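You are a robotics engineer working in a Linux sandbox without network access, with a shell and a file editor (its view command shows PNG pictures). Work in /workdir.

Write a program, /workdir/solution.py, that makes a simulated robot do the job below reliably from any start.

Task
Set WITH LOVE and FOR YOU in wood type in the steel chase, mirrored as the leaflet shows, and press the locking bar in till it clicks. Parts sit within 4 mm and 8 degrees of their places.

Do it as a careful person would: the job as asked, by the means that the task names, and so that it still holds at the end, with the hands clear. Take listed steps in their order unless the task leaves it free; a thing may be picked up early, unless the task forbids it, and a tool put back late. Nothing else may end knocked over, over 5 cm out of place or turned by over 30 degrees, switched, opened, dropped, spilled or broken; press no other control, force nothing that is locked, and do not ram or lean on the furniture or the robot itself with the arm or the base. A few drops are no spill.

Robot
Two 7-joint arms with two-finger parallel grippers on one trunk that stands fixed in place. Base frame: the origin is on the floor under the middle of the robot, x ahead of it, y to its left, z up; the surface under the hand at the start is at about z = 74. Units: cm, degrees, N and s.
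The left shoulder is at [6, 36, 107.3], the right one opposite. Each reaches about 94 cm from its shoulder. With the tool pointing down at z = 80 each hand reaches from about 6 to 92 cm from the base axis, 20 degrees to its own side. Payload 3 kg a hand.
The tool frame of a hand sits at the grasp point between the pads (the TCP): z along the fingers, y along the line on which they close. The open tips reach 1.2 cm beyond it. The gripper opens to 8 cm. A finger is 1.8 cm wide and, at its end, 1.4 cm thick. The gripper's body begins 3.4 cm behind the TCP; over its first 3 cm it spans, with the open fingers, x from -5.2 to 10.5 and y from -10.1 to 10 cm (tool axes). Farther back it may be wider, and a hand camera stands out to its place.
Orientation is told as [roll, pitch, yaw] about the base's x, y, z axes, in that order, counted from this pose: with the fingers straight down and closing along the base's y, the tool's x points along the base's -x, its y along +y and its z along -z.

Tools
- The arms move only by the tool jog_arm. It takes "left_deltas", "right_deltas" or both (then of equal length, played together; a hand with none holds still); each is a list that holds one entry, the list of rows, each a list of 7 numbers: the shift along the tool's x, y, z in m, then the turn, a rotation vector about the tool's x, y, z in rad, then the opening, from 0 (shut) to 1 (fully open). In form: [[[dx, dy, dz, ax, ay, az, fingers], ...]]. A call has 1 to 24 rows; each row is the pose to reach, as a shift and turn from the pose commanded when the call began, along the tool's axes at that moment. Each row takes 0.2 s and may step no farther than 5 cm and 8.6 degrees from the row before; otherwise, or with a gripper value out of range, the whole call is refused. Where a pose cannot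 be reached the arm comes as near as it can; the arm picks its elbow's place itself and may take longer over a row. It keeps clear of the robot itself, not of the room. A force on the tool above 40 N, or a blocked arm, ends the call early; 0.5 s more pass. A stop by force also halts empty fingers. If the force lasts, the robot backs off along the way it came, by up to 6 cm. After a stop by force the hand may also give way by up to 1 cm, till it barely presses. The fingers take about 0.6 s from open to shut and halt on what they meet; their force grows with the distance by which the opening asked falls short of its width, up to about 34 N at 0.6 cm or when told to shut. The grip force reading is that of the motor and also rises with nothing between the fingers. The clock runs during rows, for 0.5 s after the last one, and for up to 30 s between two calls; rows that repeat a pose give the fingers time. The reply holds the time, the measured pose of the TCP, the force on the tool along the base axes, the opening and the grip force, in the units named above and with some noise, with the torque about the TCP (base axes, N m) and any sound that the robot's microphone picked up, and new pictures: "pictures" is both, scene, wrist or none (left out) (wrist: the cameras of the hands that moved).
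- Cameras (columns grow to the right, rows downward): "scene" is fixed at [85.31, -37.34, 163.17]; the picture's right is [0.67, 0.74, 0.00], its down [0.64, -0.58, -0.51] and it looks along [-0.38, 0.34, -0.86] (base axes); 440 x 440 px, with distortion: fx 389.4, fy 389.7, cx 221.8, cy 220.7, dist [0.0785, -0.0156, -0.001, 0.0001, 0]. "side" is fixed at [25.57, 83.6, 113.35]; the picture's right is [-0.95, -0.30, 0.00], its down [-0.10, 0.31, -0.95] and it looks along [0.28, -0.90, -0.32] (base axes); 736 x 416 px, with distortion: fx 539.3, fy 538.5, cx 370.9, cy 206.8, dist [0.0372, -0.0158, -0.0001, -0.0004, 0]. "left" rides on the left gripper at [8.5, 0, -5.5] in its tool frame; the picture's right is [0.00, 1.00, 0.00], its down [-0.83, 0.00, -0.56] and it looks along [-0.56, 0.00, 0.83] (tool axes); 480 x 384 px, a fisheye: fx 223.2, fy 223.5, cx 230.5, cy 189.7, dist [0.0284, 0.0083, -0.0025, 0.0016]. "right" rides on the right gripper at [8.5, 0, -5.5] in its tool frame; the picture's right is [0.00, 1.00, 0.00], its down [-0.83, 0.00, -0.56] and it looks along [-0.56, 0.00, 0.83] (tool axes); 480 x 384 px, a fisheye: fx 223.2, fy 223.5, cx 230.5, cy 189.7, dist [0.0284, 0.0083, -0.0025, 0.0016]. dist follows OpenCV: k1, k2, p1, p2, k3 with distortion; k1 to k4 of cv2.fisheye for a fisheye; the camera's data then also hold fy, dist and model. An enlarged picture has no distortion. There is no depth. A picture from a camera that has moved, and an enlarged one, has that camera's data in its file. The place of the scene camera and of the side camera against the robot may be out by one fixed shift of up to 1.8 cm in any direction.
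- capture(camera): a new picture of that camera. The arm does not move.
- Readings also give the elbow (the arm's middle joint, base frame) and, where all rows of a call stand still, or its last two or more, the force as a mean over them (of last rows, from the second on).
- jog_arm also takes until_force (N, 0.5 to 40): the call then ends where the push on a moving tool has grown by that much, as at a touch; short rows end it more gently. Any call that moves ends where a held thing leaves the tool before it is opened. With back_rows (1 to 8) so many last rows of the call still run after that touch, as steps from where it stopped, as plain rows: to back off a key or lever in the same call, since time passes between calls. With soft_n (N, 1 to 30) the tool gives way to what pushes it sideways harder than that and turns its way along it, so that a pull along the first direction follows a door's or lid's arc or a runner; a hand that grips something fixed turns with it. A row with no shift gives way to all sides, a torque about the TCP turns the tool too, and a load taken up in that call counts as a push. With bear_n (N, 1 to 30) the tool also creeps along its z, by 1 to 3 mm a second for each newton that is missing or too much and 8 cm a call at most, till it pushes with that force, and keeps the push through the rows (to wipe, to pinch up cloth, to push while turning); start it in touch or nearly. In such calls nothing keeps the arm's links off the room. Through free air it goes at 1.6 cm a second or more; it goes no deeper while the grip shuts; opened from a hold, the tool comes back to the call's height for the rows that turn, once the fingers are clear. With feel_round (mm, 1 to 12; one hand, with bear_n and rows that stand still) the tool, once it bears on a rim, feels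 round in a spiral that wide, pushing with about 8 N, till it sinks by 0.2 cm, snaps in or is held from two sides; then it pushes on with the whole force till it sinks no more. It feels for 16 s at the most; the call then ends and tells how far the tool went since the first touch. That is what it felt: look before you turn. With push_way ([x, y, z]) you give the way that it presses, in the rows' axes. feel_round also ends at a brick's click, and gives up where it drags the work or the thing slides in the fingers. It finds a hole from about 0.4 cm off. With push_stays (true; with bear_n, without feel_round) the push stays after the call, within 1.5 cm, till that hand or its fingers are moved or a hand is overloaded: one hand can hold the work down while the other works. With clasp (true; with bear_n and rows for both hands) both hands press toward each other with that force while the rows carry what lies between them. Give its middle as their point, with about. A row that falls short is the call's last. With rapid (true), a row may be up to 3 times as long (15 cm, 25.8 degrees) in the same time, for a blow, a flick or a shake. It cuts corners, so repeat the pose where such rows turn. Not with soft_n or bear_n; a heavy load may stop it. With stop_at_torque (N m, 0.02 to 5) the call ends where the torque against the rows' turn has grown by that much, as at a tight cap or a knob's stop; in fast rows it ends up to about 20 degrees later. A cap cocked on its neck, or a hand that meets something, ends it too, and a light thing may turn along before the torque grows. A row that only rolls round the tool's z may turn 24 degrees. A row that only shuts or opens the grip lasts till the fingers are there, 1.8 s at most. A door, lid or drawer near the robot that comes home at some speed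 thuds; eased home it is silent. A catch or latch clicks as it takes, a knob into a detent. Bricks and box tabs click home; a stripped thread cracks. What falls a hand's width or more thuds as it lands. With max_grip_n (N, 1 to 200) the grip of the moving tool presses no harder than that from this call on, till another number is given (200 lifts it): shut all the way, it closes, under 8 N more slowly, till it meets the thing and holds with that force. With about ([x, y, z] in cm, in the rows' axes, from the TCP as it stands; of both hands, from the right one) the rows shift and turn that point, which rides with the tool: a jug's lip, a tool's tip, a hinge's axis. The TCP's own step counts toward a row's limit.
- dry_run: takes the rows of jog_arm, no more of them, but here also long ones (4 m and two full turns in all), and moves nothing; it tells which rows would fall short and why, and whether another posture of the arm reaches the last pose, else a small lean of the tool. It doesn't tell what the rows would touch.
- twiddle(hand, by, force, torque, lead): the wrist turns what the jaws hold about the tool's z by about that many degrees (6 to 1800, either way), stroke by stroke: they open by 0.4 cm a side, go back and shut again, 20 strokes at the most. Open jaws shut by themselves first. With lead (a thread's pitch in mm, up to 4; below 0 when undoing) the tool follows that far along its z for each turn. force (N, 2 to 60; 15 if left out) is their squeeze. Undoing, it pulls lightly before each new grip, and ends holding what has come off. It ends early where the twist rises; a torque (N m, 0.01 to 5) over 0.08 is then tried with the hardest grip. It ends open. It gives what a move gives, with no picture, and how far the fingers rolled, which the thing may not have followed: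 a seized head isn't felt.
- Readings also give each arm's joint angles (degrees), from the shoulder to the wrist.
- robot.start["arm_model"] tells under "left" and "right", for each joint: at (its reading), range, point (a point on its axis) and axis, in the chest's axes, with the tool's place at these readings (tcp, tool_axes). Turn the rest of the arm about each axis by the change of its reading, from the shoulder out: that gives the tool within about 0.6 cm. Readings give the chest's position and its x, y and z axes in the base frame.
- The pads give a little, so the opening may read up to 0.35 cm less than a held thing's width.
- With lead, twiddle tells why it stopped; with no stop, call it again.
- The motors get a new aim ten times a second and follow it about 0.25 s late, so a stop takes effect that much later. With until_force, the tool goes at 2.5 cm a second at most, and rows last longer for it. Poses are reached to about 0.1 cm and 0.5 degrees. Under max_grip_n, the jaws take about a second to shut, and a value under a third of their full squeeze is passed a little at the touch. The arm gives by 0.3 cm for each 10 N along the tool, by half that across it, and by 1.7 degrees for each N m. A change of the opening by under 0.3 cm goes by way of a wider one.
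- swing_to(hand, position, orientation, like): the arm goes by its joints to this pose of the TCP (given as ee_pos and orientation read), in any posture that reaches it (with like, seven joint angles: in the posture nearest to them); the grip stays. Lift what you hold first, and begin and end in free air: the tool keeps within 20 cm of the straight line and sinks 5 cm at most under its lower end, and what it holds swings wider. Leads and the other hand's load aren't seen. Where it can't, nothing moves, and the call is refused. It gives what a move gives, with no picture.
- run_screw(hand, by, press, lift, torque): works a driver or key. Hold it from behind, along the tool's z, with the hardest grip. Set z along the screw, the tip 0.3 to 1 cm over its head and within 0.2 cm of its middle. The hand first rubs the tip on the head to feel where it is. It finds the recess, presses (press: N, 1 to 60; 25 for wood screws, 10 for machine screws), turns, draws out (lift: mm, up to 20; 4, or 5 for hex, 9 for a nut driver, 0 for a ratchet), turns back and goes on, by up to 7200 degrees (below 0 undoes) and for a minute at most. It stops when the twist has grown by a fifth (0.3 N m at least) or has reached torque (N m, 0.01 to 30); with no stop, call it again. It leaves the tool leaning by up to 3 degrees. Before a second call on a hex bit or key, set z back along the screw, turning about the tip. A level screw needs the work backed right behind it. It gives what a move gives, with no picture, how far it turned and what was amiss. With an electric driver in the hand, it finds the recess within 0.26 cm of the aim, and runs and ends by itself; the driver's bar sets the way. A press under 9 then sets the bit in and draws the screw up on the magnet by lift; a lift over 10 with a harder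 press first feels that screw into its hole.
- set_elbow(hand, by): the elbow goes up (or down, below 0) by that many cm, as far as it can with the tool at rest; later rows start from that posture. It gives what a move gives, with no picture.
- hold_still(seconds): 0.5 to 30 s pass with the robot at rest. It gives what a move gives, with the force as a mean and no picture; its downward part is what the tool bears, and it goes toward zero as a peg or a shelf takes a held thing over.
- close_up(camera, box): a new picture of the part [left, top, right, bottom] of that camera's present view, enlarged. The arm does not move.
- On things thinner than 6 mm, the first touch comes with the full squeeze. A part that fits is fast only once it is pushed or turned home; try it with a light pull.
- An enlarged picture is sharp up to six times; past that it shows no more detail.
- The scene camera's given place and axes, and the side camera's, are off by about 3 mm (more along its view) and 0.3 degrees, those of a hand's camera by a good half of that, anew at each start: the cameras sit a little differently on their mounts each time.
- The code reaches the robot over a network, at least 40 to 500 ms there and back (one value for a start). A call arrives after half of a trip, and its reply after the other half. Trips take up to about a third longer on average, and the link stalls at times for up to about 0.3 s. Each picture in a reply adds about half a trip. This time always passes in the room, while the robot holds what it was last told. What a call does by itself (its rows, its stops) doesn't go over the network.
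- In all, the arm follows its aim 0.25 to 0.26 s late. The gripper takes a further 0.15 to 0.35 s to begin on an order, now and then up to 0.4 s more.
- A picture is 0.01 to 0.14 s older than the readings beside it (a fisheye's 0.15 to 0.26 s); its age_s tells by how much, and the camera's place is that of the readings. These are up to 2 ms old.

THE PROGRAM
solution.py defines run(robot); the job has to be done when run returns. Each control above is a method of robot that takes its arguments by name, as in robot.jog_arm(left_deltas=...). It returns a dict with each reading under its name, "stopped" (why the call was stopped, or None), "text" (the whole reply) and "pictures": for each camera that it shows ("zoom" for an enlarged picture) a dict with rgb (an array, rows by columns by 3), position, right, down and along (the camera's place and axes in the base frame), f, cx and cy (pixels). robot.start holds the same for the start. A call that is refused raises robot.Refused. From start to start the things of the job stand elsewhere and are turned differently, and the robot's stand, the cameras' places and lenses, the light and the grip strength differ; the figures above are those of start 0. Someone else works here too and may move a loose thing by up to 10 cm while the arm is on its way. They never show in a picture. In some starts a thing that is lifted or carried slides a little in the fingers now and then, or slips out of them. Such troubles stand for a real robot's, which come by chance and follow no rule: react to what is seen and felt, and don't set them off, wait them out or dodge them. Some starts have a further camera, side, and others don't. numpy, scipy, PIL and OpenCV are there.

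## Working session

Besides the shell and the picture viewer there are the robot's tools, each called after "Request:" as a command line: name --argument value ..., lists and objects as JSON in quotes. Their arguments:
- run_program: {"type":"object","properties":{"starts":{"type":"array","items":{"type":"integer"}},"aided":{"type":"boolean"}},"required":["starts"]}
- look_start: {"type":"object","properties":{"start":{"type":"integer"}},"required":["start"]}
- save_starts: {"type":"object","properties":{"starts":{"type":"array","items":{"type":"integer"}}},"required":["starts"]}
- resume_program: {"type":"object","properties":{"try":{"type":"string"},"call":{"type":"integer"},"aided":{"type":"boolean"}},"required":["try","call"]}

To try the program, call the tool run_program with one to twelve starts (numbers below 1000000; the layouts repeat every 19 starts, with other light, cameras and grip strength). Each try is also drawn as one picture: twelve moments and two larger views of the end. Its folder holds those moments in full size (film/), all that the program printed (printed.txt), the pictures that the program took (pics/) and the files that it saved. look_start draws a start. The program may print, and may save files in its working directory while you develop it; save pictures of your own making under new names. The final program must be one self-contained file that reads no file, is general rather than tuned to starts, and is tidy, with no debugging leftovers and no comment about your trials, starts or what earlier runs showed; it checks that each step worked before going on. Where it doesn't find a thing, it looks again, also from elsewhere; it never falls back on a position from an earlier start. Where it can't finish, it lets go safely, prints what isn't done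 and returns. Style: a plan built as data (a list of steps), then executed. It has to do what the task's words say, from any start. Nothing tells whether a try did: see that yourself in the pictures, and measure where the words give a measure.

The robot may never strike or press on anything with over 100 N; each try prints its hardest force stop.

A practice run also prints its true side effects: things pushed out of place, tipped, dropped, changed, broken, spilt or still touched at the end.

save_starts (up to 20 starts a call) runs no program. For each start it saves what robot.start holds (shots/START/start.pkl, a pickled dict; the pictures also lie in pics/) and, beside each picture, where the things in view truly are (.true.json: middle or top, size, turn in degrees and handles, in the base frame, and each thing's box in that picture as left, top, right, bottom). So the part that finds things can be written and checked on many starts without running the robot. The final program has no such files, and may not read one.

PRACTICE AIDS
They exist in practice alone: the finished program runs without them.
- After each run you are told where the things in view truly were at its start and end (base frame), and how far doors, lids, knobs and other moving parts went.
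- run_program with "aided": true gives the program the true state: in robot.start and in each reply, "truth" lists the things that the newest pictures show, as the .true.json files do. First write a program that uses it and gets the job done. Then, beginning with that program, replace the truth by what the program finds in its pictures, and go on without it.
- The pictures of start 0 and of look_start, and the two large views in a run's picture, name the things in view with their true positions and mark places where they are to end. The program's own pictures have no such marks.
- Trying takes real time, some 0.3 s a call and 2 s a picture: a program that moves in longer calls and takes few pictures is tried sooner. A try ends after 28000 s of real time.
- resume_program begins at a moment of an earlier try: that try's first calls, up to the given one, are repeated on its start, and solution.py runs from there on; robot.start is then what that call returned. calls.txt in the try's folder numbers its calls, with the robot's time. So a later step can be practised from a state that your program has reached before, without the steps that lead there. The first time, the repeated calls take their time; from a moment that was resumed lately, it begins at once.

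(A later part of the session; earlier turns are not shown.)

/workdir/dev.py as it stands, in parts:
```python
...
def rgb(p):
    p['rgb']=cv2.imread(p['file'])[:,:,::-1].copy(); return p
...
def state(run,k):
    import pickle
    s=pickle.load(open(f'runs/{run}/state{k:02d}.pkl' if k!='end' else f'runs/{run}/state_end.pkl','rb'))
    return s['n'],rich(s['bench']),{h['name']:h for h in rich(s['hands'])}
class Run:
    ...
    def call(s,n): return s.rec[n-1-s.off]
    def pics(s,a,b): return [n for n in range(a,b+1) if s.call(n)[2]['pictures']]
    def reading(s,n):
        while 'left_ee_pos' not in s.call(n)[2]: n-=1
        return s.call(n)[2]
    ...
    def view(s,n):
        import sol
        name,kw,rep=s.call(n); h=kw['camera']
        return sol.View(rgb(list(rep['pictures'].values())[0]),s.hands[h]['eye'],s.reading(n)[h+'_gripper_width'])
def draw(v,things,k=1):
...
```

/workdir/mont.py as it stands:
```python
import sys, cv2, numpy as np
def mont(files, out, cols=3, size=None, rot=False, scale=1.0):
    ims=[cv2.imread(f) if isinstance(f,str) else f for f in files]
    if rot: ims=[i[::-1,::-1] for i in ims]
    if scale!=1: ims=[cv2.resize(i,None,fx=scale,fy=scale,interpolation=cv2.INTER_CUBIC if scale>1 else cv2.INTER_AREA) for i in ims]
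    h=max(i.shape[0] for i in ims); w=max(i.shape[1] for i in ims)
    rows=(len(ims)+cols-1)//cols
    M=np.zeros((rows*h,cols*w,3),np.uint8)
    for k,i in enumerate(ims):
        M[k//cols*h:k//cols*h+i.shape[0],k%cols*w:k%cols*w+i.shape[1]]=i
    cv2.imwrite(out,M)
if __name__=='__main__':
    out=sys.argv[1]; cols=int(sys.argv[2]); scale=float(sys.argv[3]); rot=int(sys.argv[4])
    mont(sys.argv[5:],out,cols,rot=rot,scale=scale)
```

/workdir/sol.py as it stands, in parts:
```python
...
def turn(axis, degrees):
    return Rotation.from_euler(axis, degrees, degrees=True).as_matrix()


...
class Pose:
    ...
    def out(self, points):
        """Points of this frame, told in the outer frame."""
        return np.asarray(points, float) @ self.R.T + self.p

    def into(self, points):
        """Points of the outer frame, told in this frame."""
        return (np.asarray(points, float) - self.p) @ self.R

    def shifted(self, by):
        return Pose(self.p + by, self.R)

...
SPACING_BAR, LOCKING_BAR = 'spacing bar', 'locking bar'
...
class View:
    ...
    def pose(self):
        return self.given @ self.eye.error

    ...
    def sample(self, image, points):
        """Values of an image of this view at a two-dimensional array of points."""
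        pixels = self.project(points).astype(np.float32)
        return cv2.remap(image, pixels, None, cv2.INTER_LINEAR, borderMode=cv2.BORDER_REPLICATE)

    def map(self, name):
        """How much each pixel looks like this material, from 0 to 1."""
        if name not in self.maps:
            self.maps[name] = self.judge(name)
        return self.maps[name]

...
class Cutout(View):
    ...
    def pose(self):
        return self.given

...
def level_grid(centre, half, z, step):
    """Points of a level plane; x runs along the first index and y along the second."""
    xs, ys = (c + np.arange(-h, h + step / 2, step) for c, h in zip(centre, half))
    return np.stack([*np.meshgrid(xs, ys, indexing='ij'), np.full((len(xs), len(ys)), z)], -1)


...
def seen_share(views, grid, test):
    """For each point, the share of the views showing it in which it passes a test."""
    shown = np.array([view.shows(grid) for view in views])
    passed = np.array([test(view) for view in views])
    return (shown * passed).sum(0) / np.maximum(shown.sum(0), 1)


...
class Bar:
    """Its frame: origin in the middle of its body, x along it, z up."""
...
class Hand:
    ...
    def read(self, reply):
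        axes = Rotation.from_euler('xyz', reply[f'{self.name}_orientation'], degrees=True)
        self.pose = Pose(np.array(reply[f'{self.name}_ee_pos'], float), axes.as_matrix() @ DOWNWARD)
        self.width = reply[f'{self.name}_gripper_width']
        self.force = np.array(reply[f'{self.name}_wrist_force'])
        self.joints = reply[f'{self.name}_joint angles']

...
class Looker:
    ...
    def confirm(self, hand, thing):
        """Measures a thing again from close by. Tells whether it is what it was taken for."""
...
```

```bash
cd /workdir; grep -v ' dry ' runs/011_start2/log.txt | grep -n 'STEP 19' ; grep -v ' dry ' runs/011_start2/log.txt | sed -n '1,4p' | cut -c1-200;  grep -v ' dry ' runs/011_start2/log.txt | sed -n '/STEP 19/,$p' | cut -c1-200 | head -60
```

```text
434:[1333 1871.7] ==== STEP 19 locking bar [3.48 0.  ]
[   0    0.0] > find_fixtures
[   5    7.1] chase [52.5  -4.75 76.1 ] yaw0.0 lean0.0 roll0.0 leaflet slab@[80.59  1.55 84.02] [16.  22.5  8. ] x[ 0.5  -0.04  0.87]
[   5    7.1] > measure_chase
[  42   56.6]    jog {'until_force': 3.0} [53.24 -4.55 76.45] [ -0.2   0.1 -90.4] F [ 0.1 -0.2  1. ] w 0.02 stopped in row 18 (left hand): the force on the tool changed by as much as was asked; the 
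[1333 1871.7] ==== STEP 19 locking bar [3.48 0.  ]
[1334 1871.7] > pick left locking bar@[31.82 17.49 74.68] tilt2 yaw86.1 take [31.55 17.57 76.83] yaw-183.9 lean0.5 roll1.5 open3.2 leave [57.03 -4.52 77.96] yaw-0.2 lean-0.0 roll0.0
[1335 1875.8]  > confirm left locking bar@[31.82 17.49 74.68] tilt2 yaw86.1
[1336 1875.8]  ! confirm the locking bar is not where it was
[1336 1875.8] ! pick the locking bar is not where it was
[1336 1875.8] > clear_hands
[1336 1875.8] > survey
[1365 1910.6]  > study slab@[ 36.55 -56.76  75.41] [1.5 1.5 1.4] x[1. 0. 0.]
[1382 1942.3]  = [] mf 0.41
[1382 1942.3]  > study slab@[ 54.05 -56.51  75.41] [1.5 1.5 1.4] x[1. 0. 0.]
[1398 1969.9]  = [] mf 0.41
[1398 1969.9] mat slab@[49.29 -4.47 74.46] [14.04 30.99  0.45] x[ 1. -0.  0.]
[1398 1969.9]      S@[ 52.9  -25.99  75.97] tilt0 yaw-84.1
[1398 1969.9]      W@[ 61.35 -61.68  76.15] tilt162 yaw10.7 rivW(1)
[1398 1969.9]      W@[ 61.22 -65.22  74.82] tilt164 yaw102.7 rivW(1)
[1398 1969.9]      W@[ 62.92 -59.19  73.95] tilt139 yaw169.1 rivW(1),W(0),W(0)
[1398 1969.9]      W@[ 42.07 -60.59  75.51] tilt137 yaw156.5 rivW(1)
[1398 1969.9]      W@[ 46.13 -60.25  75.13] tilt136 yaw146.4 rivW(1)
[1398 1969.9]      W@[ 39.33 -61.78  76.15] tilt156 yaw-1.1 rivW(1)
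[1398 1969.9]      W@[ 49.14 -60.23  75.33] tilt128 yaw-174.5
[1398 1969.9]      W@[ 37.03 -65.79  75.87] tilt163 yaw167.8 rivW(1)
[1398 1969.9]      W@[ 35.52 -59.94  74.89] tilt135 yaw-179.8 rivW(1),W(-0),W(-0)
[1398 1969.9]      W@[ 37.3  -63.01  75.07] tilt180 yaw15.0 rivW(1),W(1)
[1398 1969.9]      A@[ 40.   -64.71  75.88] tilt122 yaw-40.6 rivA(1)
[1398 1969.9]      W@[ 39.04 -59.37  73.98] tilt140 yaw83.3 rivW(1)
[1398 1969.9]      W@[ 31.11 -66.47  75.14] tilt168 yaw83.6 rivW(1)
[1398 1969.9]      W@[ 30.91 -60.85  75.03] tilt169 yaw165.9 rivW(1)
[1398 1969.9]      W@[ 30.05 -63.51  75.41] tilt112 yaw-165.0 rivW(0),W(0),W(1)
[1398 1969.9]      W@[ 34.56 -63.81  75.41] tilt158 yaw105.2 rivW(1)
[1398 1969.9]      W@[ 32.43 -59.17  74.15] tilt130 yaw-0.7 rivW(1),W(-0),W(-0)
[1398 1969.9]      W@[ 65.78 -64.8   75.92] tilt162 yaw64.1 rivW(1)
[1398 1969.9]      W@[ 66.28 -61.16  75.2 ] tilt172 yaw-6.8 rivW(1),W(1)
[1398 1969.9]      W@[ 63.55 -63.01  75.07] tilt180 yaw105.0 rivW(1)
[1398 1969.9]      W@[ 58.84 -60.56  75.05] tilt141 yaw-68.5 rivW(1),W(-0),W(-0)
[1398 1969.9]      W@[ 32.55 -62.26  75.26] tilt90 yaw60.0 rivW(1),W(-1),W(-1)
[1398 1969.9]      W@[ 51.63 -59.37  74.55] tilt129 yaw-87.8 rivW(1)
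[1398 1969.9]      A@[ 28.94 -58.51  73.17] tilt144 yaw-88.9
[1398 1969.9]      W@[ 54.63 -59.78  75.2 ] tilt133 yaw-104.9 rivW(1)
[1398 1969.9]      W@[ 59.23 -58.77  72.8 ] tilt154 yaw0.1 rivW(1)
[1398 1969.9]      W@[ 67.43 -58.98  73.18] tilt168 yaw-0.7 rivW(1),W(1)
[1398 1969.9]      W@[ 61.29 -60.62  75.26] tilt90 yaw-0.0 rivW(1),W(-0),W(-0)
[1398 1969.9]      heart@[ 64.93 -59.09  74.23] tilt84 yaw-90.6 rivW(0),W(0),Y(-1),S(-0),T(-0),T(-0),E(0),E(-1),E(-1),F(-1),F(-1),L(-1),L(-1),L(0)
[1398 1969.9]      W@[ 43.89 -58.6   73.44] tilt120 yaw179.1 rivW(1)
[1398 1969.9]      W@[ 48.17 -58.39  73.5 ] tilt144 yaw6.9 rivW(1),W(0),W(0)
[1398 1969.9]      F@[ 40.69 -58.68  73.42] tilt104 yaw-69.5 rivE(1),E(1),F(1),L(1),L(1),L(-0),E(-0)
[1398 1969.9]      W@[ 55.99 -59.43  73.99] tilt146 yaw-77.8 rivW(1)
[1398 1969.9]      A@[ 52.81 -20.13  75.97] tilt0 yaw-88.0
[1398 1969.9]      locking bar@[31.82 17.49 74.63] tilt2 yaw86.1
[1403 1976.5] > pick left locking bar@[31.82 17.49 74.63] tilt2 yaw86.1 take [32.06 17.54 76.78] yaw-3.9 lean-0.4 roll-1.7 open3.2 leave [57.03 -4.52 77.96] yaw-0.2 lean-0.0 roll0.0
[1404 1979.5]  > confirm left locking bar@[31.82 17.49 74.63] tilt2 yaw86.1
[1405 1979.5]  = True locking bar@[32.05 17.57 74.49] tilt1 yaw85.3 in chase [-21.32  22.02  -1.62] mf 0.23
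[1409 1986.0]    jog {'until_force': 3.0} [32.19 17.51 76.52] [-1.2 -0.2 -4.9] F [ 0.5 -0.6 -0.6] w 3.2 
[1417 1996.4] in hand: moved [0.16 0.   0.01] [-0.    3.11 -0.49] w 1.5 mf 0.21 0.1724137931034483
[1421 2001.9]   jog {'until_force': 3.0} [57.51 -4.7  80.13] [-0.2 -3.4 -0.6] F [0.8 0.7 0.3] w 1.5 stopped in row 5 (left hand): the force on the tool changed by as much as was asked; the c
[1422 2002.8] wiggle from 2.24 at [ 0.41 -0.21  2.24]
[1423 2007.5]   jog {'bear_n': 4} [56.91 -4.61 80.11] [ 0.1 -2.7 -0.6] F [-0.4  0.3  3.4] w 1.5 
[1424 2009.0]   jog {'bear_n': 4} [57.05 -4.63 80.1 ] [ 0.1 -3.2 -0.6] F [ 0.4 -0.2  2.5] w 1.5 
[1425 2013.7]   jog {'bear_n': 4} [56.95 -4.52 80.1 ] [ 0.  -3.  -1.1] F [-0.5  1.3  3. ] w 1.5 
[1426 2015.2]   jog {'bear_n': 4} [56.87 -4.72 80.1 ] [ 0.  -3.5 -0.6] F [0.1 1.2 3.4] w 1.5 
[1427 2019.9]   jog {'bear_n': 4} [57.09 -4.54 80.11] [ 0.  -2.8  0. ] F [-0.2  0.3  2. ] w 1.5 
```

View /workdir/runs/011_start2/film.png

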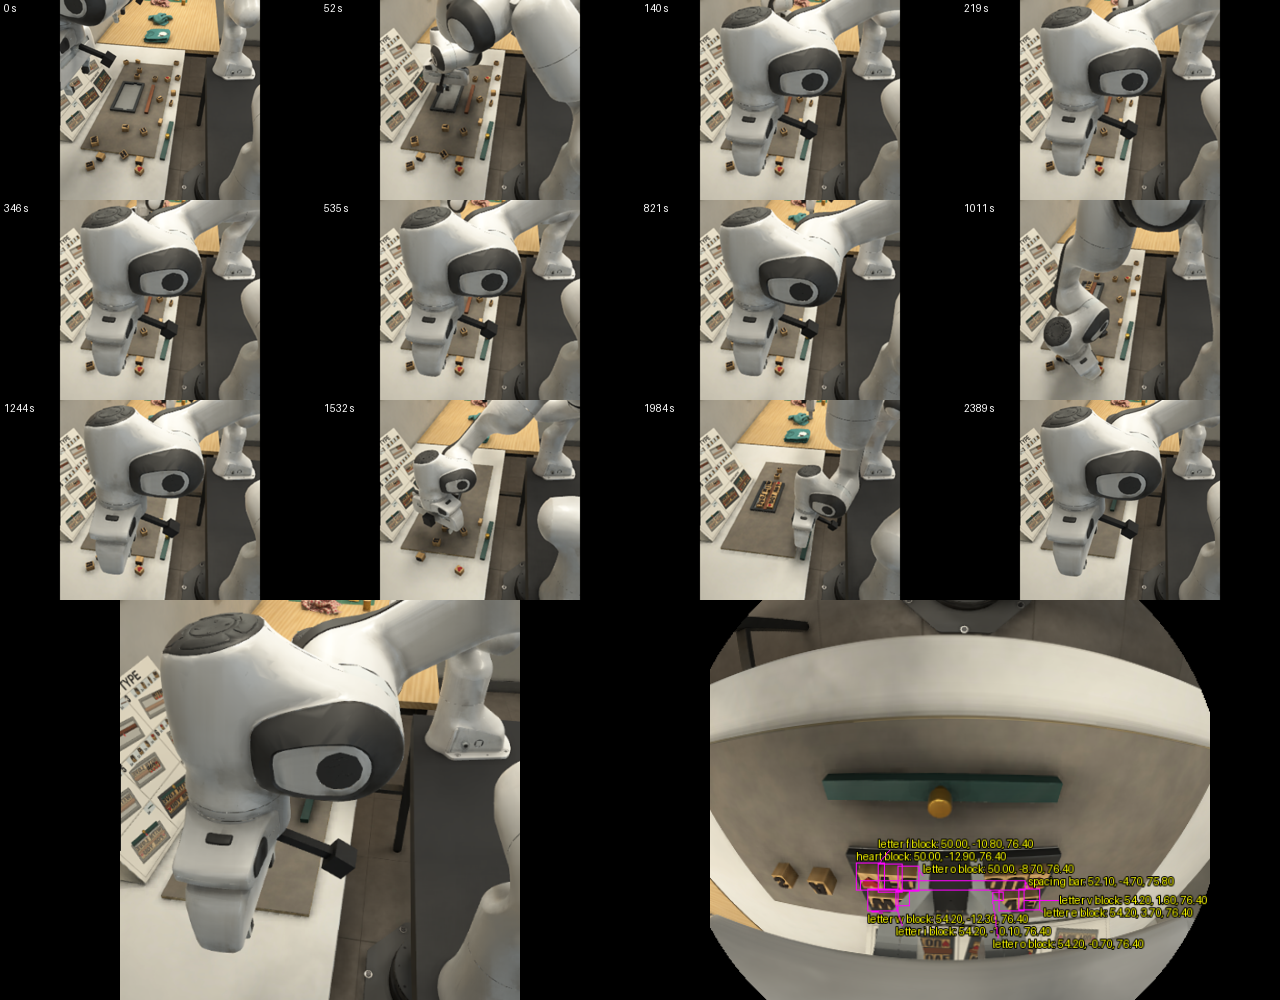

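```bash
cd /workdir && cat > lg <<'E'
#!/bin/bash
# lg RUN FROM_PATTERN [N]
grep -v ' dry ' runs/$1/log.txt | grep -v 'W@\[ *[0-9.]* *-[56][0-9]' | sed -n "/$2/,\$p" | sed 's/stopped in row \([0-9]*\) ([a-z]* hand): the force on the tool changed by as much as was asked.*/STOP\1/; s/until_force/uf/; s/  */ /g' | cut -c1-${4:-170} | head -${3:-40}
E
chmod +x lg; ./lg 011_start2 '^.1427' 75 150 | grep -v "bear_n': 4" ; python3 - <<'E'
from dev import *
for s in (0,2,3):
    n,b,h=state(f'011_start{s}','end'); print(b.chase.p,b.table.pose.p,b.table.half,b.table.pose.R[:,0])
E
grep -h '\] chase \[' runs/011*/log.txt | cut -c1-220
```

```text
[1430 2027.6] wiggle -> False [-0.14 -0.12 2.19]
[1431 2030.3] jog {'bear_n': 10} [57.06 -4.75 80.09] [ 0. -3. -0.3] F [-0.4 0.6 9.6] w 1.5 
[1432 2033.1] jog {'bear_n': 20} [57.16 -4.8 80.04] [-0.3 -3.3 -0.1] F [ 0.1 0.1 18.6] w 1.5 
[1433 2035.8] jog {'bear_n': 30} [57.3 -4.96 79.93] [ 0. -3.3 -0.2] F [-0.6 1.1 30.1] w 1.51 
[1433 2035.8] > clear_hands
[1434 2037.7] > put_down left [41.24 -5.45 75.51] yaw-89.8 lean0.0 roll0.0
[1438 2048.2] jog {'uf': 2.5} [41.05 -5.57 77.5 ] [ -0.1 -3.1 179.5] F [-0.5 0.7 -1.1] w 1.5 STOP13
[1443 2054.6] > survey
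[1470 2088.9] > study slab@[ 36.55 -56.76 75.41] [1.5 1.5 1.4] x[1. 0. 0.]
[1487 2119.9] = [] mf 0.17
[1487 2119.9] > study slab@[ 54.05 -56.51 75.41] [1.5 1.5 1.4] x[1. 0. 0.]
[1503 2147.6] = [] mf 0.17
[1503 2147.6] mat slab@[49.29 -4.47 74.46] [14.04 30.99 0.45] x[ 1. -0. 0.]
[1503 2147.6] S@[ 52.9 -25.99 75.97] tilt0 yaw-84.1
[1503 2147.6] A@[ 40. -64.71 75.88] tilt122 yaw-40.6 rivA(1)
[1503 2147.6] A@[ 28.94 -58.51 73.17] tilt144 yaw-88.9
[1503 2147.6] heart@[ 64.93 -59.09 74.23] tilt84 yaw-90.6 rivW(0),W(0),Y(-1),S(-0),T(-0),T(-0),E(0),E(-1),E(-1),F(-1),F(-1),L(-1),L(-1),L(0)
[1503 2147.6] F@[ 40.69 -58.68 73.42] tilt104 yaw-69.5 rivE(1),E(1),F(1),L(1),L(1),L(-0),E(-0)
[1503 2147.6] A@[ 52.81 -20.13 75.97] tilt0 yaw-88.0
[1503 2147.6] locking bar@[41.31 -5.57 75.42] tilt0 yaw-90.0
[1505 2152.8] > pick right locking bar@[41.31 -5.57 75.42] tilt0 yaw-90.0 take [41.56 -5.57 77.57] yaw-0.0 lean-0.0 roll0.0 open3.2 leave [57.03 -4.52
[1506 2156.0] > confirm right locking bar@[41.31 -5.57 75.42] tilt0 yaw-90.0
[1507 2156.0] = True locking bar@[41.39 -5.61 75.51] tilt0 yaw-89.9 in chase [-11.9 -1.13 -0.6 ] mf 0.17
[1511 2162.6] jog {'uf': 3.0} [41.61 -5.67 77.74] [-0.1 0. 0.1] F [-0.1 -0.3 -0.5] w 3.17 
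[1518 2171.4] in hand: moved [-0.18 -0. 0.3 ] [ 0.07 14.63 -0.45] w 1.51 mf 0.31 0.2068965517241379
[1522 2177.7] jog {'uf': 3.0} [56.79 -4.56 79.09] [ -0.1 -14.8 -0.8] F [ 0. 0.5 -1. ] w 1.51 
[1524 2181.4] jog {'uf': 3.0} [56.2 -4.59 79.2 ] [ -0.2 -15. -0.6] F [0.1 0.3 0.6] w 1.51 STOP3
[1525 2182.3] wiggle from 1.08 at [-0. -0.1 1.08]
[1529 2194.7] wiggle -> True [ 0.09 -0.16 -0.15]
[1530 2197.4] jog {'bear_n': 10} [56.33 -4.65 78.02] [ 0.3 -14.3 -1. ] F [-1.4 -0.3 8.9] w 1.51 
[1531 2200.2] jog {'bear_n': 20} [56.47 -4.68 77.96] [ 0.5 -14.4 -1.1] F [-2.3 1.1 19.7] w 1.52 
[1532 2203.0] SOUND ['heard: snap']
[1532 2203.0] jog {'bear_n': 30} [56.73 -4.6 77.81] [ 0.3 -14.5 -1.1] F [-1.1 2. 29.9] w 1.51 
[1532 2203.0] > clear_hands
[1533 2204.7] SOUND ['heard: pop']
[1533 2204.7] > put_down right [41.24 -5.45 75.51] yaw-90.1 lean0.0 roll0.0
[1536 2210.9] jog {'uf': 2.5} [40.51 -5.48 77.5 ] [ 0.1 -14.5 -0.5] F [-0.8 -0.4 -0.6] w 1.51 STOP13
[1541 2217.3] > survey
[1565 2246.3] > study slab@[ 36.55 -57.01 75.41] [1.5 1.5 1.4] x[1. 0. 0.]
[1582 2277.8] = [] mf 0.21
[1582 2277.8] > study slab@[ 54.3 -56.51 75.41] [1.5 1.5 1.4] x[1. 0. 0.]
[1594 2291.3] = [] mf 0.21
[1594 2291.3] mat slab@[49.29 -4.47 74.46] [14.04 30.99 0.45] x[ 1. -0. 0.]
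[1594 2291.3] S@[ 52.9 -25.99 75.97] tilt0 yaw-84.1
[1594 2291.3] A@[ 40. -64.71 75.88] tilt122 yaw-40.6 rivA(1)
[1594 2291.3] A@[ 28.94 -58.51 73.17] tilt144 yaw-88.9
[1594 2291.3] heart@[ 64.93 -59.09 74.23] tilt84 yaw-90.6 rivW(0),W(0),Y(-1),S(-0),T(-0),T(-0),E(0),E(-1),E(-1),F(-1),F(-1),L(-1),L(-1),L(0)
[1594 2291.3] F@[ 40.69 -58.68 73.42] tilt104 yaw-69.5 rivE(1),E(1),F(1),L(1),L(1),L(-0),E(-0)
[1594 2291.3] A@[ 52.81 -20.13 75.97] tilt0 yaw-88.0
[1594 2291.3] locking bar@[41.09 -5.47 75.15] tilt0 yaw-90.0
[1595 2291.3] > pick right locking bar@[41.09 -5.47 75.15] tilt0 yaw-90.0 take [41.34 -5.47 77.3 ] yaw-0.0 lean0.1 roll-0.0 open3.2 leave [57.03 -4.52
[1596 2295.6] > confirm right locking bar@[41.09 -5.47 75.15] tilt0 yaw-90.0
[1597 2295.6] = True locking bar@[40.61 -5.51 75.19] tilt0 yaw-89.9 in chase [-12.68 -1.03 -0.92] mf 0.21
[1601 2302.2] jog {'uf': 3.0} [40.86 -5.61 77.31] [0. 0.1 0. ] F [0.3 0.2 0.3] w 3.21 STOP9
[1601 2302.2] ! pick the fingers met something on the way to the locking bar
[1601 2302.2] > clear_hands
[1602 2304.1] > survey
[1625 2330.5] > study slab@[ 36.55 -56.76 75.41] [1.5 1.5 1.4] x[1. 0. 0.]
[1639 2353.3] = [] mf 0.34
[1639 2353.3] > study slab@[ 54.3 -56.51 75.41] [1.5 1.5 1.4] x[1. 0. 0.]
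[1651 2368.3] = [] mf 0.34
[1651 2368.3] mat slab@[49.29 -4.47 74.46] [14.04 30.99 0.45] x[ 1. -0. 0.]
[1651 2368.3] S@[ 52.9 -25.99 75.97] tilt0 yaw-84.1
[1651 2368.3] A@[ 40. -64.71 75.88] tilt122 yaw-40.6 rivA(1)
[1651 2368.3] A@[ 28.94 -58.51 73.17] tilt144 yaw-88.9
[1651 2368.3] heart@[ 64.93 -59.09 74.23] tilt84 yaw-90.6 rivW(0),W(0),Y(-1),S(-0),T(-0),T(-0),E(0),E(-1),E(-1),F(-1),F(-1),L(-1),L(-1),L(0)
[1651 2368.3] F@[ 40.69 -58.68 73.42] tilt104 yaw-69.5 rivE(1),E(1),F(1),L(1),L(1),L(-0),E(-0)
[63.27196247  0.56102599 76.11000615] [69.52196503  0.5610199  76.11000615] [51.49999237 29.24999809 25.        ] [2.22044605e-16 1.00000000e+00 0.00000000e+00]
[53.29682477 -4.51194367 76.11000294] [61.57530975 -9.36566925 76.11000294] [56.52952576 31.61231422 25.        ] [0.00781217 0.99996948 0.        ]
[48.36151958  0.51625101 76.10999567] [56.61151505  0.26624298 76.10999567] [52.24999237 31.74999619 25.        ] [2.22044605e-16 1.00000000e+00 0.00000000e+00]
[   5    6.9] chase [63.   0.5 76.1] yaw0.0 lean0.0 roll0.0 leaflet slab@[92.4  -0.08 84.03] [16.  22.5  8. ] x[0.5  0.   0.87]
[  45   65.9] chase [63.27  0.56 76.11] 0.061082447183678876 [(array([ 0.  , -0.06,  0.24]), array([-0.03,  0.03, -0.05])), (array([ 0.03, -0.08,  0.45]), array([ 0.12,  0.04, -0.04]))]
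[   5    7.1] chase [52.5  -4.75 76.1 ] yaw0.0 lean0.0 roll0.0 leaflet slab@[80.59  1.55 84.02] [16.  22.5  8. ] x[ 0.5  -0.04  0.87]
[  44   59.2] chase [53.3  -4.51 76.11] -0.1814311561016714 [(array([ 0.06,  0.04, -0.12]), array([0.06, 0.13, 0.01])), (array([-0.08,  0.12,  0.09]), array([-0.04,  0.27,  0.19]))]
[   5    6.7] chase [48.    0.25 76.1 ] yaw0.0 lean0.0 roll0.0 leaflet slab@[77.7   2.04 83.92] [16.  22.5  8. ] x[ 0.5  -0.02  0.86]
[  43   48.9] chase [48.36  0.52 76.11] -0.03730571892681256 [(array([-0.02, -0.06,  0.51]), array([ 0.14,  0.05, -0.11])), (array([ 0.07, -0.19,  0.15]), array([-0.01,  0.12,  0.34]))]
```

```bash
cd /workdir && export OMP_NUM_THREADS=1 && cat > t26.py <<'E'
from dev import *
from sol import *
r=Run('011_start2')
ims=[]
for n,p,yaw in ((1336,[31.82,17.49,74.6],86.1),(1417,None,0),(1507,[41.3,-5.61,75.5],-89.9),(1518,None,0)):
    v=r.view(n); print(v.rgb.shape)
    im=v.rgb[:,:,::-1].copy()
    g=(v.map('green')*255).astype(np.uint8)
    if p: im=draw(v,[Bar(LOCKING_BAR,Pose(np.array(p),turn('z',yaw)))])
    ims.append(np.vstack([cv2.resize(im,(320,320)),cv2.resize(np.dstack([g]*3),(320,320))]))
cv2.imwrite('w/a.png',np.hstack(ims))
E
python3 t26.py
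```

```text
(480, 480, 3)
(480, 480, 3)
(480, 480, 3)
(480, 480, 3)
```

View /workdir/w/a.png

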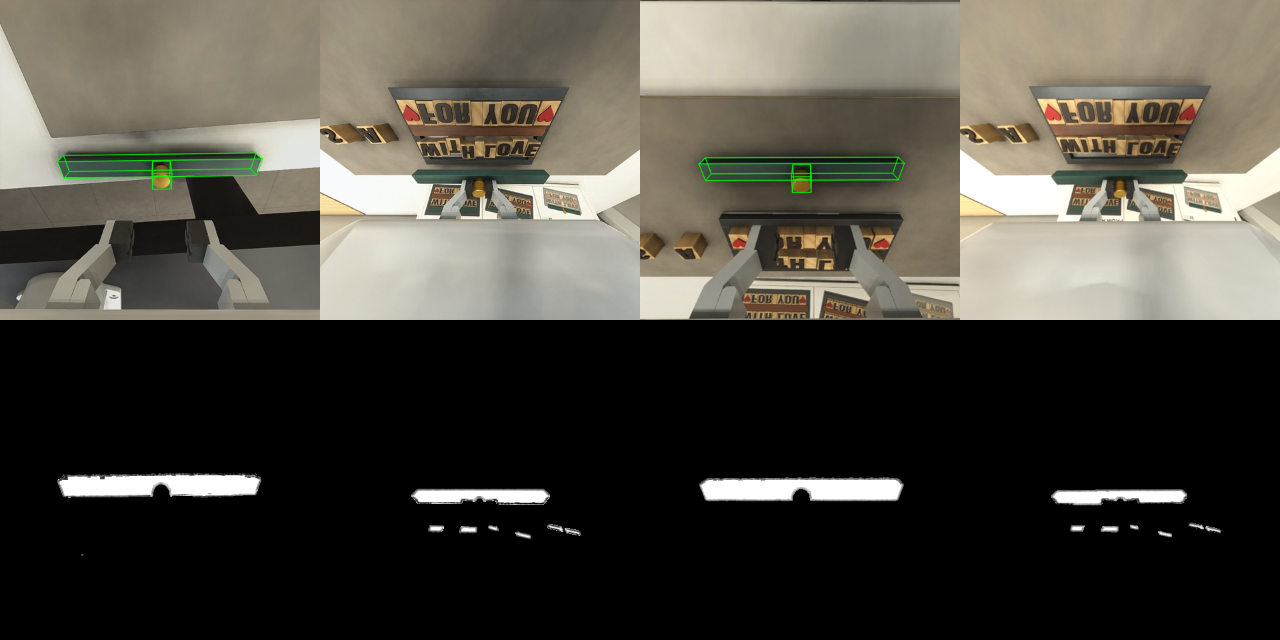

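```bash
cd /workdir && export OMP_NUM_THREADS=1 && for s in 2 3; do grep -E "STEP|wiggle|in hand|= True.*in chase \[ *-?[0-3]\.[0-9]* +-?[0-9]\.|!" runs/011_start$s/log.txt | sed 's/= True.*yaw/yaw/; s/  */ /g' | awk '/STEP/{printf "\n%s %s %s %s %s|",$3,$4,$6,$7,$8$9$10; next} /wiggle from/{sub(/.*at/,"");printf "%s",$0;next} /wiggle ->/{next} /in hand/{sub(/.*moved/,"");sub(/ w .*/,""); printf "%s",$0; next} {sub(/^\[[^]]*\]/,""); sub(/in chase/,""); printf "%s",$0}' | cut -c1-190 | head -21; done
cat > t27.py <<'E'
from dev import *
from sol import *
import re
r=Run('011_start2'); v=r.view(1417); ims=[cv2.resize(v.rgb[110:270,80:400,::-1],(640,320),interpolation=cv2.INTER_CUBIC)]
r=Run('011_start3')
ns=[int(re.match(r'\[ *(\d+)',l)[1]) for l in open('runs/011_start3/log.txt') if '! confirm' in l]
print(ns)
for n in ns[:2]: ims.append(cv2.resize(r.view(n).rgb[:,:,::-1],(320,320)))
cv2.imwrite('w/a.png',np.hstack(ims))
E
python3 t27.py
```

```text
769.4] ==== 0 spacing bar[-0.940.| [-0.04 0.02 0. ] [ 0. -0.23 0.34] [0.01 0.07 0.74] yaw90.2  [-0.89 -0.14 -0.3 ] mf 0.00
812.3] ==== 1 W [1.34-7.66]| [0.01 0. 0.01] [-0. -0.1 0.01] [-0.06 0.29 0. ] yaw-91.0  [ 1.36 -7.66 0.16] mf 0.05
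913.9] ==== 2 I [1.34-5.38]| [-0.06 0.01 0. ] [-0. -0.15 0. ] [-0.04 0.39 0.02] yaw-90.4  [ 1.25 -5.45 0.16] mf 0.07
953.6] ==== 3 T [1.34-3.7| [-0. -0. 0.] [ 0. -0.01 -0. ] [0.14 0.28 0.03] yaw-89.3  [ 1.26 -3.65 0.16] mf 0.04
994.9] ==== 4 H [1.34-1.58]| [-0.11 -0.01 -0.01] [-0.01 -0.04 0. ] [-0.08 0.31 0.05] yaw-90.2  [ 1.28 -1.39 0.16] mf 0.06
1035.2] ==== 5 space [1.340.25]| [-0.11 0. 0.01] [-0. -0.08 0. ] [-0.02 0.16 0.01] yaw-89.8  [1.41 0.3 0.1 ] mf 0.01
1075.3] ==== 6 L [1.341.93]| [-0.01 -0. -0. ] [-0. 0.01 -0. ] [-0.11 0.43 0. ] yaw-90.0  [1.39 1.94 0.16] mf 0.06
1115.8] ==== 7 O [1.344.]| [ 0.04 0.01 -0.01] [0. 0.15 0. ] [-0.14 0.18 0.03] yaw-90.1  [1.44 4.04 0.16] mf 0.05
1153.2] ==== 8 V [1.346.23]| [ 0.08 -0. -0.01] [-0. 0.01 0. ] [ 0. 0.37 -0.01] yaw-90.1  [1.35 6.17 0.16] mf 0.06
1192.7] ==== 9 E [1.348.31]| [-0.01 0.01 0.01] [ 0. -0.2 -0. ] [-0.02 -0.19 0. ] yaw-90.1  [1.42 8.31 0.16] mf 0.04
1295.3] ==== 10 heart [-3.08-8.21]| [ 0.03 0. -0.01] [-0. 0.33 0. ] [ 0.1 0.41 -0.01] yaw-90.4  [-3.05 -8.29 0.16] mf 0.18
1333.2] ==== 11 F [-3.08-6.18]| [0.07 0.01 0.01] [ 0. -0.09 0. ] [-0.1 0.21 0.91] yaw-90.3  [-3.08 -6.19 0.16] mf 0.04
==== STEP O [-3.08 -4.1]| [-0.08 -0.01 -0.01] [-0. -0.04 -0. ] [ 0.06 0.22 -0.03] yaw-90.5  [-3.13 -4. 0.16] mf 0.05
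==== STEP R [-3.08 -1.93]| [ 0.01 -0.01 -0. ] [-0. -0.14 0. ] [ 0.01 0.33 -0.02] yaw-91.0  [-3.17 -1.95 0.16] mf 0.03
==== STEP space [-3.08 -0.15]| [-0.1 0. 0.01] [-0. -0.04 0. ] [-0.06 0.31 0.02] yaw-87.6  [-3.04 -0.05 0.1 ] mf 0.02
==== STEP Y [-3.08 1.63]| [-0.11 -0.01 0.01] [-0. -0.04 -0. ] [ 0.01 0.31 -0.01] yaw-90.5  [-3.03 1.66 0.16] mf 0.06
==== STEP O [-3.08 3.8]| [-0.05 -0.01 -0.01] [-0. -0.1 0. ] [0.07 0.24 0.02] yaw-91.3  [-3.1 3.8 0.16] mf 0.05
==== STEP U [-3.08 6.03]| [-0.06 -0.01 -0. ] [-0. -0.25 -0. ] [0.07 0.28 0.15] yaw-90.9  [-3.07 5.97 0.16] mf 0.07
==== STEP heart [-3.08 8.21]| [-0.05 -0. 0.01] [-0. 0.15 -0. ] [-0. -0.1 -0.01] yaw-90.5  [-3.14 8.15 0.16] mf 0.18
==== STEP locking bar [3.480.]| ! confirm the locking bar is not where it was ! pick the locking bar is not where it was [0.16 0. 0.01] [-0. 3.11 -0.49] [ 0.41 -0.21 2.24] [-0.18 -0. 0.3 ] [

328.4] ==== 0 spacing bar[-0.940.| [-0.01 -0.02 0. ] [-0. -0.37 -0.15] [0.1 0.06 0.93] yaw90.1  [-0.95 -0.02 -0.3 ] mf 0.00
362.2] ==== 1 W [1.34-7.66]| [-0.01 0. -0.01] [ 0. -0.02 -0. ] [-0.08 0.17 -0. ] yaw-90.0  [ 1.38 -7.73 0.16] mf 0.06
392.8] ==== 2 I [1.34-5.38]| [-0.04 -0.01 0. ] [-0. -0.17 0. ] [-0.06 0.3 -0.01] yaw-90.3  [ 1.48 -5.4 0.16] mf 0.07
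429.7] ==== 3 T [1.34-3.7| [-0.04 -0.02 -0.01] [-0. 0.12 -0. ] [ 0.07 0.26 -0. ] yaw-90.4  [ 1.52 -3.77 0.16] mf 0.04
518.1] ==== 4 H [1.34-1.58]| [-0.11 0.01 -0.01] [ 0. -0.1 0. ] [-0.06 0.33 -0.02] yaw-90.2  [ 1.39 -1.57 0.16] mf 0.06
554.7] ==== 5 space [1.340.25]| [ 0.01 -0.01 0.02] [ 0. -0.07 -0. ] [-0.06 0.33 -0.03] yaw-90.0  [1.39 0.15 0.1 ] mf 0.04
591.1] ==== 6 L [1.341.93]| [-0.07 -0.01 0.01] [-0. -0.2 -0. ] [0.02 0.31 0.02] yaw-89.6  [1.43 1.97 0.16] mf 0.02
628.7] ==== 7 O [1.344.]| [ 0.01 -0. -0.01] [-0. -0.11 -0. ] [-0.04 0.26 -0.02] yaw-90.0  [1.44 4.03 0.16] mf 0.06
668.8] ==== 8 V [1.346.23]| [-0.06 -0.01 -0.01] [-0. 0.17 -0. ] [ 0.03 0.3 -0.03] yaw-90.5  [1.43 6.24 0.16] mf 0.06
705.4] ==== 9 E [1.348.31]| [-0.08 0. -0.01] [-0. -0.03 0. ] [0. 0.34 0.99] ! confirm the E is not where it was ! confirm the E is not where it was ! pick the E is not where it was ! confirm
[623, 839, 1037, 1253, 1445]
```

View /workdir/w/a.png

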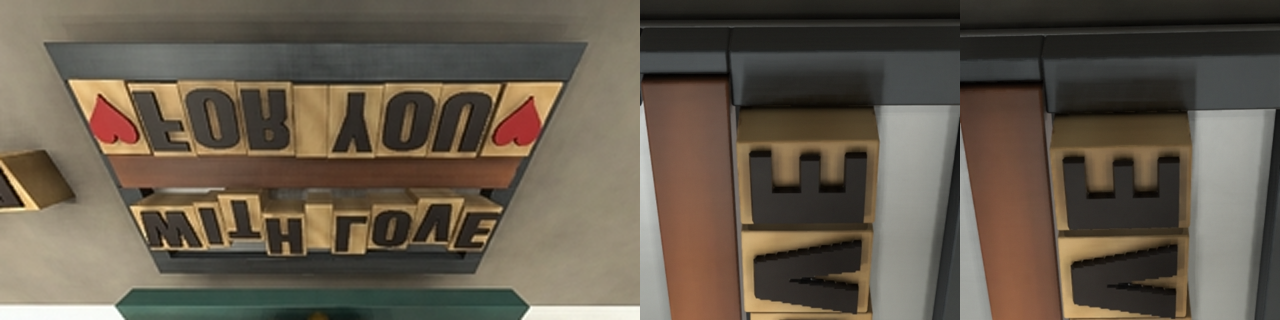

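```bash
cd /workdir && export OMP_NUM_THREADS=1 && ./lg 011_start2 'STEP 11' 16 150; cat > t27.py <<'E'
from dev import *
from sol import *
import re
r=Run('011_start2'); ims=[]
L=open('runs/011_start2/log.txt').read().split('STEP 10')[1]
ns=[int(re.match(r'\[ *(\d+)',l)[1]) for l in L.split('\n') if re.search(r'in chase \[ *-3\.',l)]
for n in ns[:5]: ims.append(cv2.resize(r.view(n).rgb[:,:,::-1],(256,256)))
cv2.imwrite('w/a.png',np.hstack(ims))
n=ns[1]
for k in range(n-9,n):
    name,kw,rep=r.call(k); h='left' if 'left_deltas' in kw else 'right'
    print(k,name,len(kw[h+'_deltas'][0]),round(kw[h+'_deltas'][0][-1][-1]*8,2),r.bench.chase.into(rep[h+'_ee_pos']).round(2),rep[h+'_gripper_width'],rep[h+'_wrist_force'],rep['t'])
E
python3 t27.py
```

```text
[ 968 1333.2] ==== STEP 11 F [-3.08 -6.18]
[ 972 1339.1] > pick right F@[ 33.68 -38.12 75.07] tilt0 yaw67.1 take [ 33.61 -38.31 76.61] yaw-112.9 lean-0.1 roll-0.0 open4.1 leave [ 50.2 -10.48 77
[ 973 1344.8] > confirm right F@[ 33.68 -38.12 75.07] tilt0 yaw67.1
[ 974 1344.8] = True F@[ 33.67 -38.17 75.07] tilt0 yaw66.6 in chase [-19.52 -33.72 -1.04] mf 0.04
[ 978 1351.3] jog {'uf': 3.0} [ 33.35 -38.44 76.71] [ 0.1 0. -113.2] F [-0.6 -0.9 -1.1] w 4.16 
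[ 987 1366.5] in hand: moved [0.07 0.01 0.01] [ 0. -0.09 0. ] w 2.49 mf 0.04 0.040831931487995105
[ 991 1372.9] jog {'uf': 3.0} [ 50.03 -10.28 78.95] [ 0.1 0.1 89.5] F [-0.6 0.2 0. ] w 2.49 
[ 993 1375.7] jog {'uf': 3.0} [ 50.16 -10.21 78.72] [ 0.1 0.1 89.5] F [ 0.7 0.2 -0.6] w 2.49 STOP4
[ 994 1376.6] wiggle from 0.91 at [-0.1 0.21 0.91]
[ 995 1381.3] jog {'bear_n': 4} [ 50.16 -10.3 77.84] [-0.1 0. 90. ] F [0. 0. 0.5] w 2.49 
[ 996 1382.8] jog {'bear_n': 4} [ 50.29 -10.28 78.21] [-0.2 0.1 89.9] F [0.9 0.9 0.5] w 2.49 
[ 997 1387.5] jog {'bear_n': 4} [ 50.15 -10.2 77.82] [ 0. 0.1 89.9] F [1. 1.2 5.3] w 2.49 
[ 998 1389.1] jog {'bear_n': 4} [ 50.13 -10.32 77.82] [ 0.2 0.1 89.9] F [-0.1 0.8 3.2] w 2.49 
[ 998 1389.1] wiggle -> True [-0.08 0.12 -0.03]
[1003 1395.6] > confirm right F@[ 50.22 -10.65 76.25] tilt0 yaw-90.5
[1004 1395.6] = True F@[ 50.2 -10.69 76.27] tilt0 yaw-90.3 in chase [-3.08 -6.19 0.16] mf 0.04
995 jog_arm 20 0.0 [-3.12 -5.8   1.73] 2.49 [0.0, 0.0, 0.5] 1381.3
996 jog_arm 4 0.0 [-2.99 -5.78  2.1 ] 2.49 [0.9, 0.9, 0.5] 1382.8
997 jog_arm 20 0.0 [-3.13 -5.7   1.71] 2.49 [1.0, 1.2, 5.3] 1387.5
998 jog_arm 4 0.0 [-3.15 -5.82  1.71] 2.49 [-0.1, 0.8, 3.2] 1389.1
999 jog_arm 3 0.0 [-3.05 -5.91  1.72] 2.49 [-0.7, 0.3, 0.2] 1390.4
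1000 jog_arm 1 2.9 [-3.04 -5.91  1.72] 2.95 [0.5, 0.3, -0.2] 1391.7
1001 jog_arm 2 2.9 [-3.04 -5.91  1.72] 2.95 [0.7, 0.2, -0.7] 1392.8
1002 jog_arm 5 2.9 [-3.09 -5.88  3.72] 2.95 [-0.6, -1.2, -0.1] 1394.5
1003 jog_arm 2 2.9 [-2.75 -5.65  7.7 ] 2.95 [0.4, -1.0, -0.1] 1395.6
```

View /workdir/w/a.png

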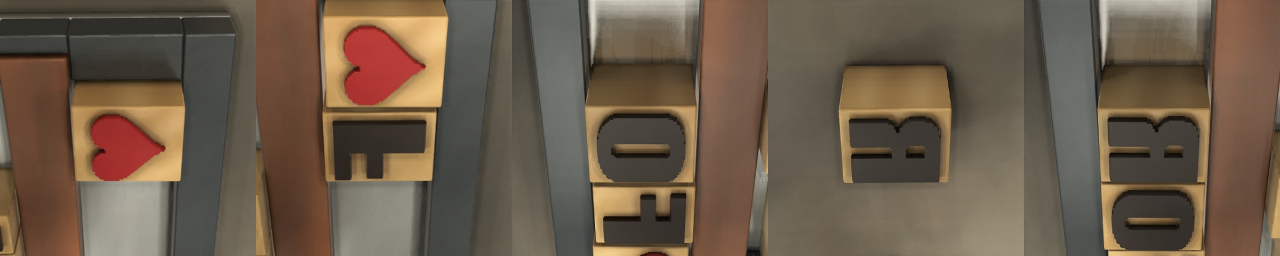

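```bash
cd /workdir && export OMP_NUM_THREADS=1 && cat > t27.py <<'E'
from dev import *
from sol import *
import re
r=Run('011_start2'); ims=[]
for k in range(900,1333):
    name,kw,rep=r.call(k)
    if name!='jog_arm': continue
    h='left' if 'left_deltas' in kw else 'right'
    D=kw[h+'_deltas'][0]
    if len(D)==1 and abs(D[0][-1]*8-2.9)<1e-6:
        p=r.reading(k-1); q=r.reading(k+1); u=r.reading(k+2)
        print(k,h,r.bench.chase.into(rep[h+'_ee_pos']).round(2),p[h+'_gripper_width'],rep[h+'_gripper_width'],q[h+'_gripper_width'],'dt',round(rep['t']-p['t'],1),round(q['t']-rep['t'],1),p[h+'_wrist_force'],rep[h+'_wrist_force'],r.bench.chase.into(u[h+'_ee_pos']).round(2),r.bench.chase.into(r.reading(k+3)[h+'_ee_pos']).round(2))
print(r.call(1000)[2]['text'][:300])
v=r.view(1417)
g=level_grid((0,0),(6,11),1.3,0.02)
im=v.sample(v.rgb,r.bench.chase.out(g))[::-1,::-1,::-1].copy()
for x in (0.09,2.59,-1.83): 
    y=int((6-x)/0.02); im[y,::4]=(0,255,0)
cv2.imwrite('w/a.png',im)
E
python3 t27.py
```

```text
936 right [1.49 8.64 1.63] 2.45 2.94 2.94 dt 1.3 1.1 [-0.1, -0.5, -0.9] [0.0, -0.5, 0.6] [1.48 8.68 3.69] [1.6  8.64 7.93]
964 right [-3.06 -8.07  1.65] 2.43 2.93 2.93 dt 1.3 1.1 [2.5, 0.8, 1.9] [0.1, 0.6, 1.2] [-3.02 -8.02  3.77] [-2.97 -7.92  7.37]
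1000 right [-3.04 -5.91  1.72] 2.49 2.95 2.95 dt 1.3 1.1 [-0.7, 0.3, 0.2] [0.5, 0.3, -0.2] [-3.09 -5.88  3.72] [-2.75 -5.65  7.7 ]
1062 left [-3.1  -3.9   1.74] 2.42 2.97 2.97 dt 1.3 1.1 [0.0, 0.4, 0.0] [0.1, 0.0, -1.1] [-3.04 -3.9   3.66] [-2.98 -3.95  7.65]
1124 left [-3.11 -1.77  1.65] 2.45 2.93 2.93 dt 1.4 1.1 [0.3, -0.5, 0.2] [0.2, -0.2, -0.8] [-3.11 -1.8   3.55] [-3.17 -1.89  7.73]
1152 left [-3.01  0.49  1.82] 2.43 2.9 2.9 dt 1.2 1.2 [-0.1, -0.7, -0.4] [-0.5, -0.4, -0.7] [-3.06  0.5   3.85] [-3.06  0.55  7.68]
1214 left [-3.02  1.84  1.69] 2.43 2.95 2.95 dt 1.6 1.1 [-1.3, -0.5, -0.4] [0.7, 0.7, -0.3] [-3.06  1.96  3.53] [-3.11  2.14  7.47]
1278 left [-3.07  3.88  1.74] 2.42 2.94 2.94 dt 1.3 1.1 [0.3, 0.8, -0.5] [-0.6, 0.7, -0.5] [-3.14  3.96  3.84] [-2.91  3.99  7.73]
1303 left [-3.03  6.17  1.87] 2.44 2.94 2.94 dt 1.3 1.1 [-0.3, 1.1, -0.4] [0.6, -0.1, 0.6] [-3.09  6.09  3.92] [-3.16  6.2   8.05]
1329 left [-3.09  8.38  1.66] 2.44 2.93 2.93 dt 1.5 1.1 [-0.3, 0.0, 0.0] [0.2, -0.7, 0.6] [-3.14  8.34  3.52] [-3.09  8.27  7.54]
t: 1391.7
left_ee_pos: [37.83, 41.73, 102.31]
left_orientation: [0.2, -0.2, 0.1]
left_wrist_force: [-0.1, -0.7, 0.1]
left_mean force: [-0.07, 0.0, -0.03]
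left_torque: [-0.01, 0.0, -0.01]
left_gripper_width: 2.85
left_gripper_force: 0.1
left_joint angles: [-6.6, -38.5, -3.7, 161.7, -2.9, 56.5, -7.7]
```

View /workdir/w/a.png

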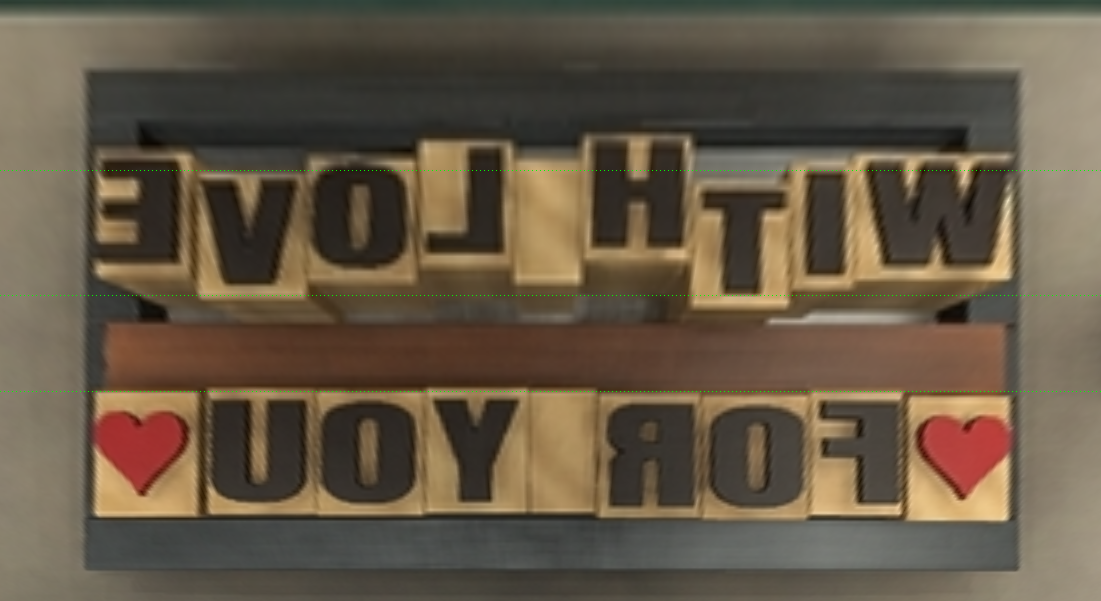

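```bash
cd /workdir && export OMP_NUM_THREADS=1
cat > t23.py <<'E'
from dev import *
from sol import *
r=Run('011_start2'); ns=[n for n in r.pics(45,120) if r.call(n)[0]=='capture'][:6]
V=[r.view(n) for n in ns]; ch=r.bench.chase
grid=level_grid(ch.p[:2],(40,70),74,0.5)
s=seen_share(V,grid,lambda v:v.sample(v.map('table'),grid))
w=seen_share(V,grid,lambda v:v.sample(v.map('wood'),grid))
im=np.dstack([s,s,np.maximum(s,w)])[::-1,::-1]*255
cv2.imwrite('w/a.png',np.hstack([cv2.resize(im,(670,384))]+[V[k].rgb[:,:,::-1] for k in range(6) if r.call(ns[k])[1]['camera']=='right'][1:2]))
E
python3 t23.py
```

```text
[ WARN:0@4.170] global loadsave.cpp:1063 imwrite_ Unsupported depth image for selected encoder is fallbacked to CV_8U.
```

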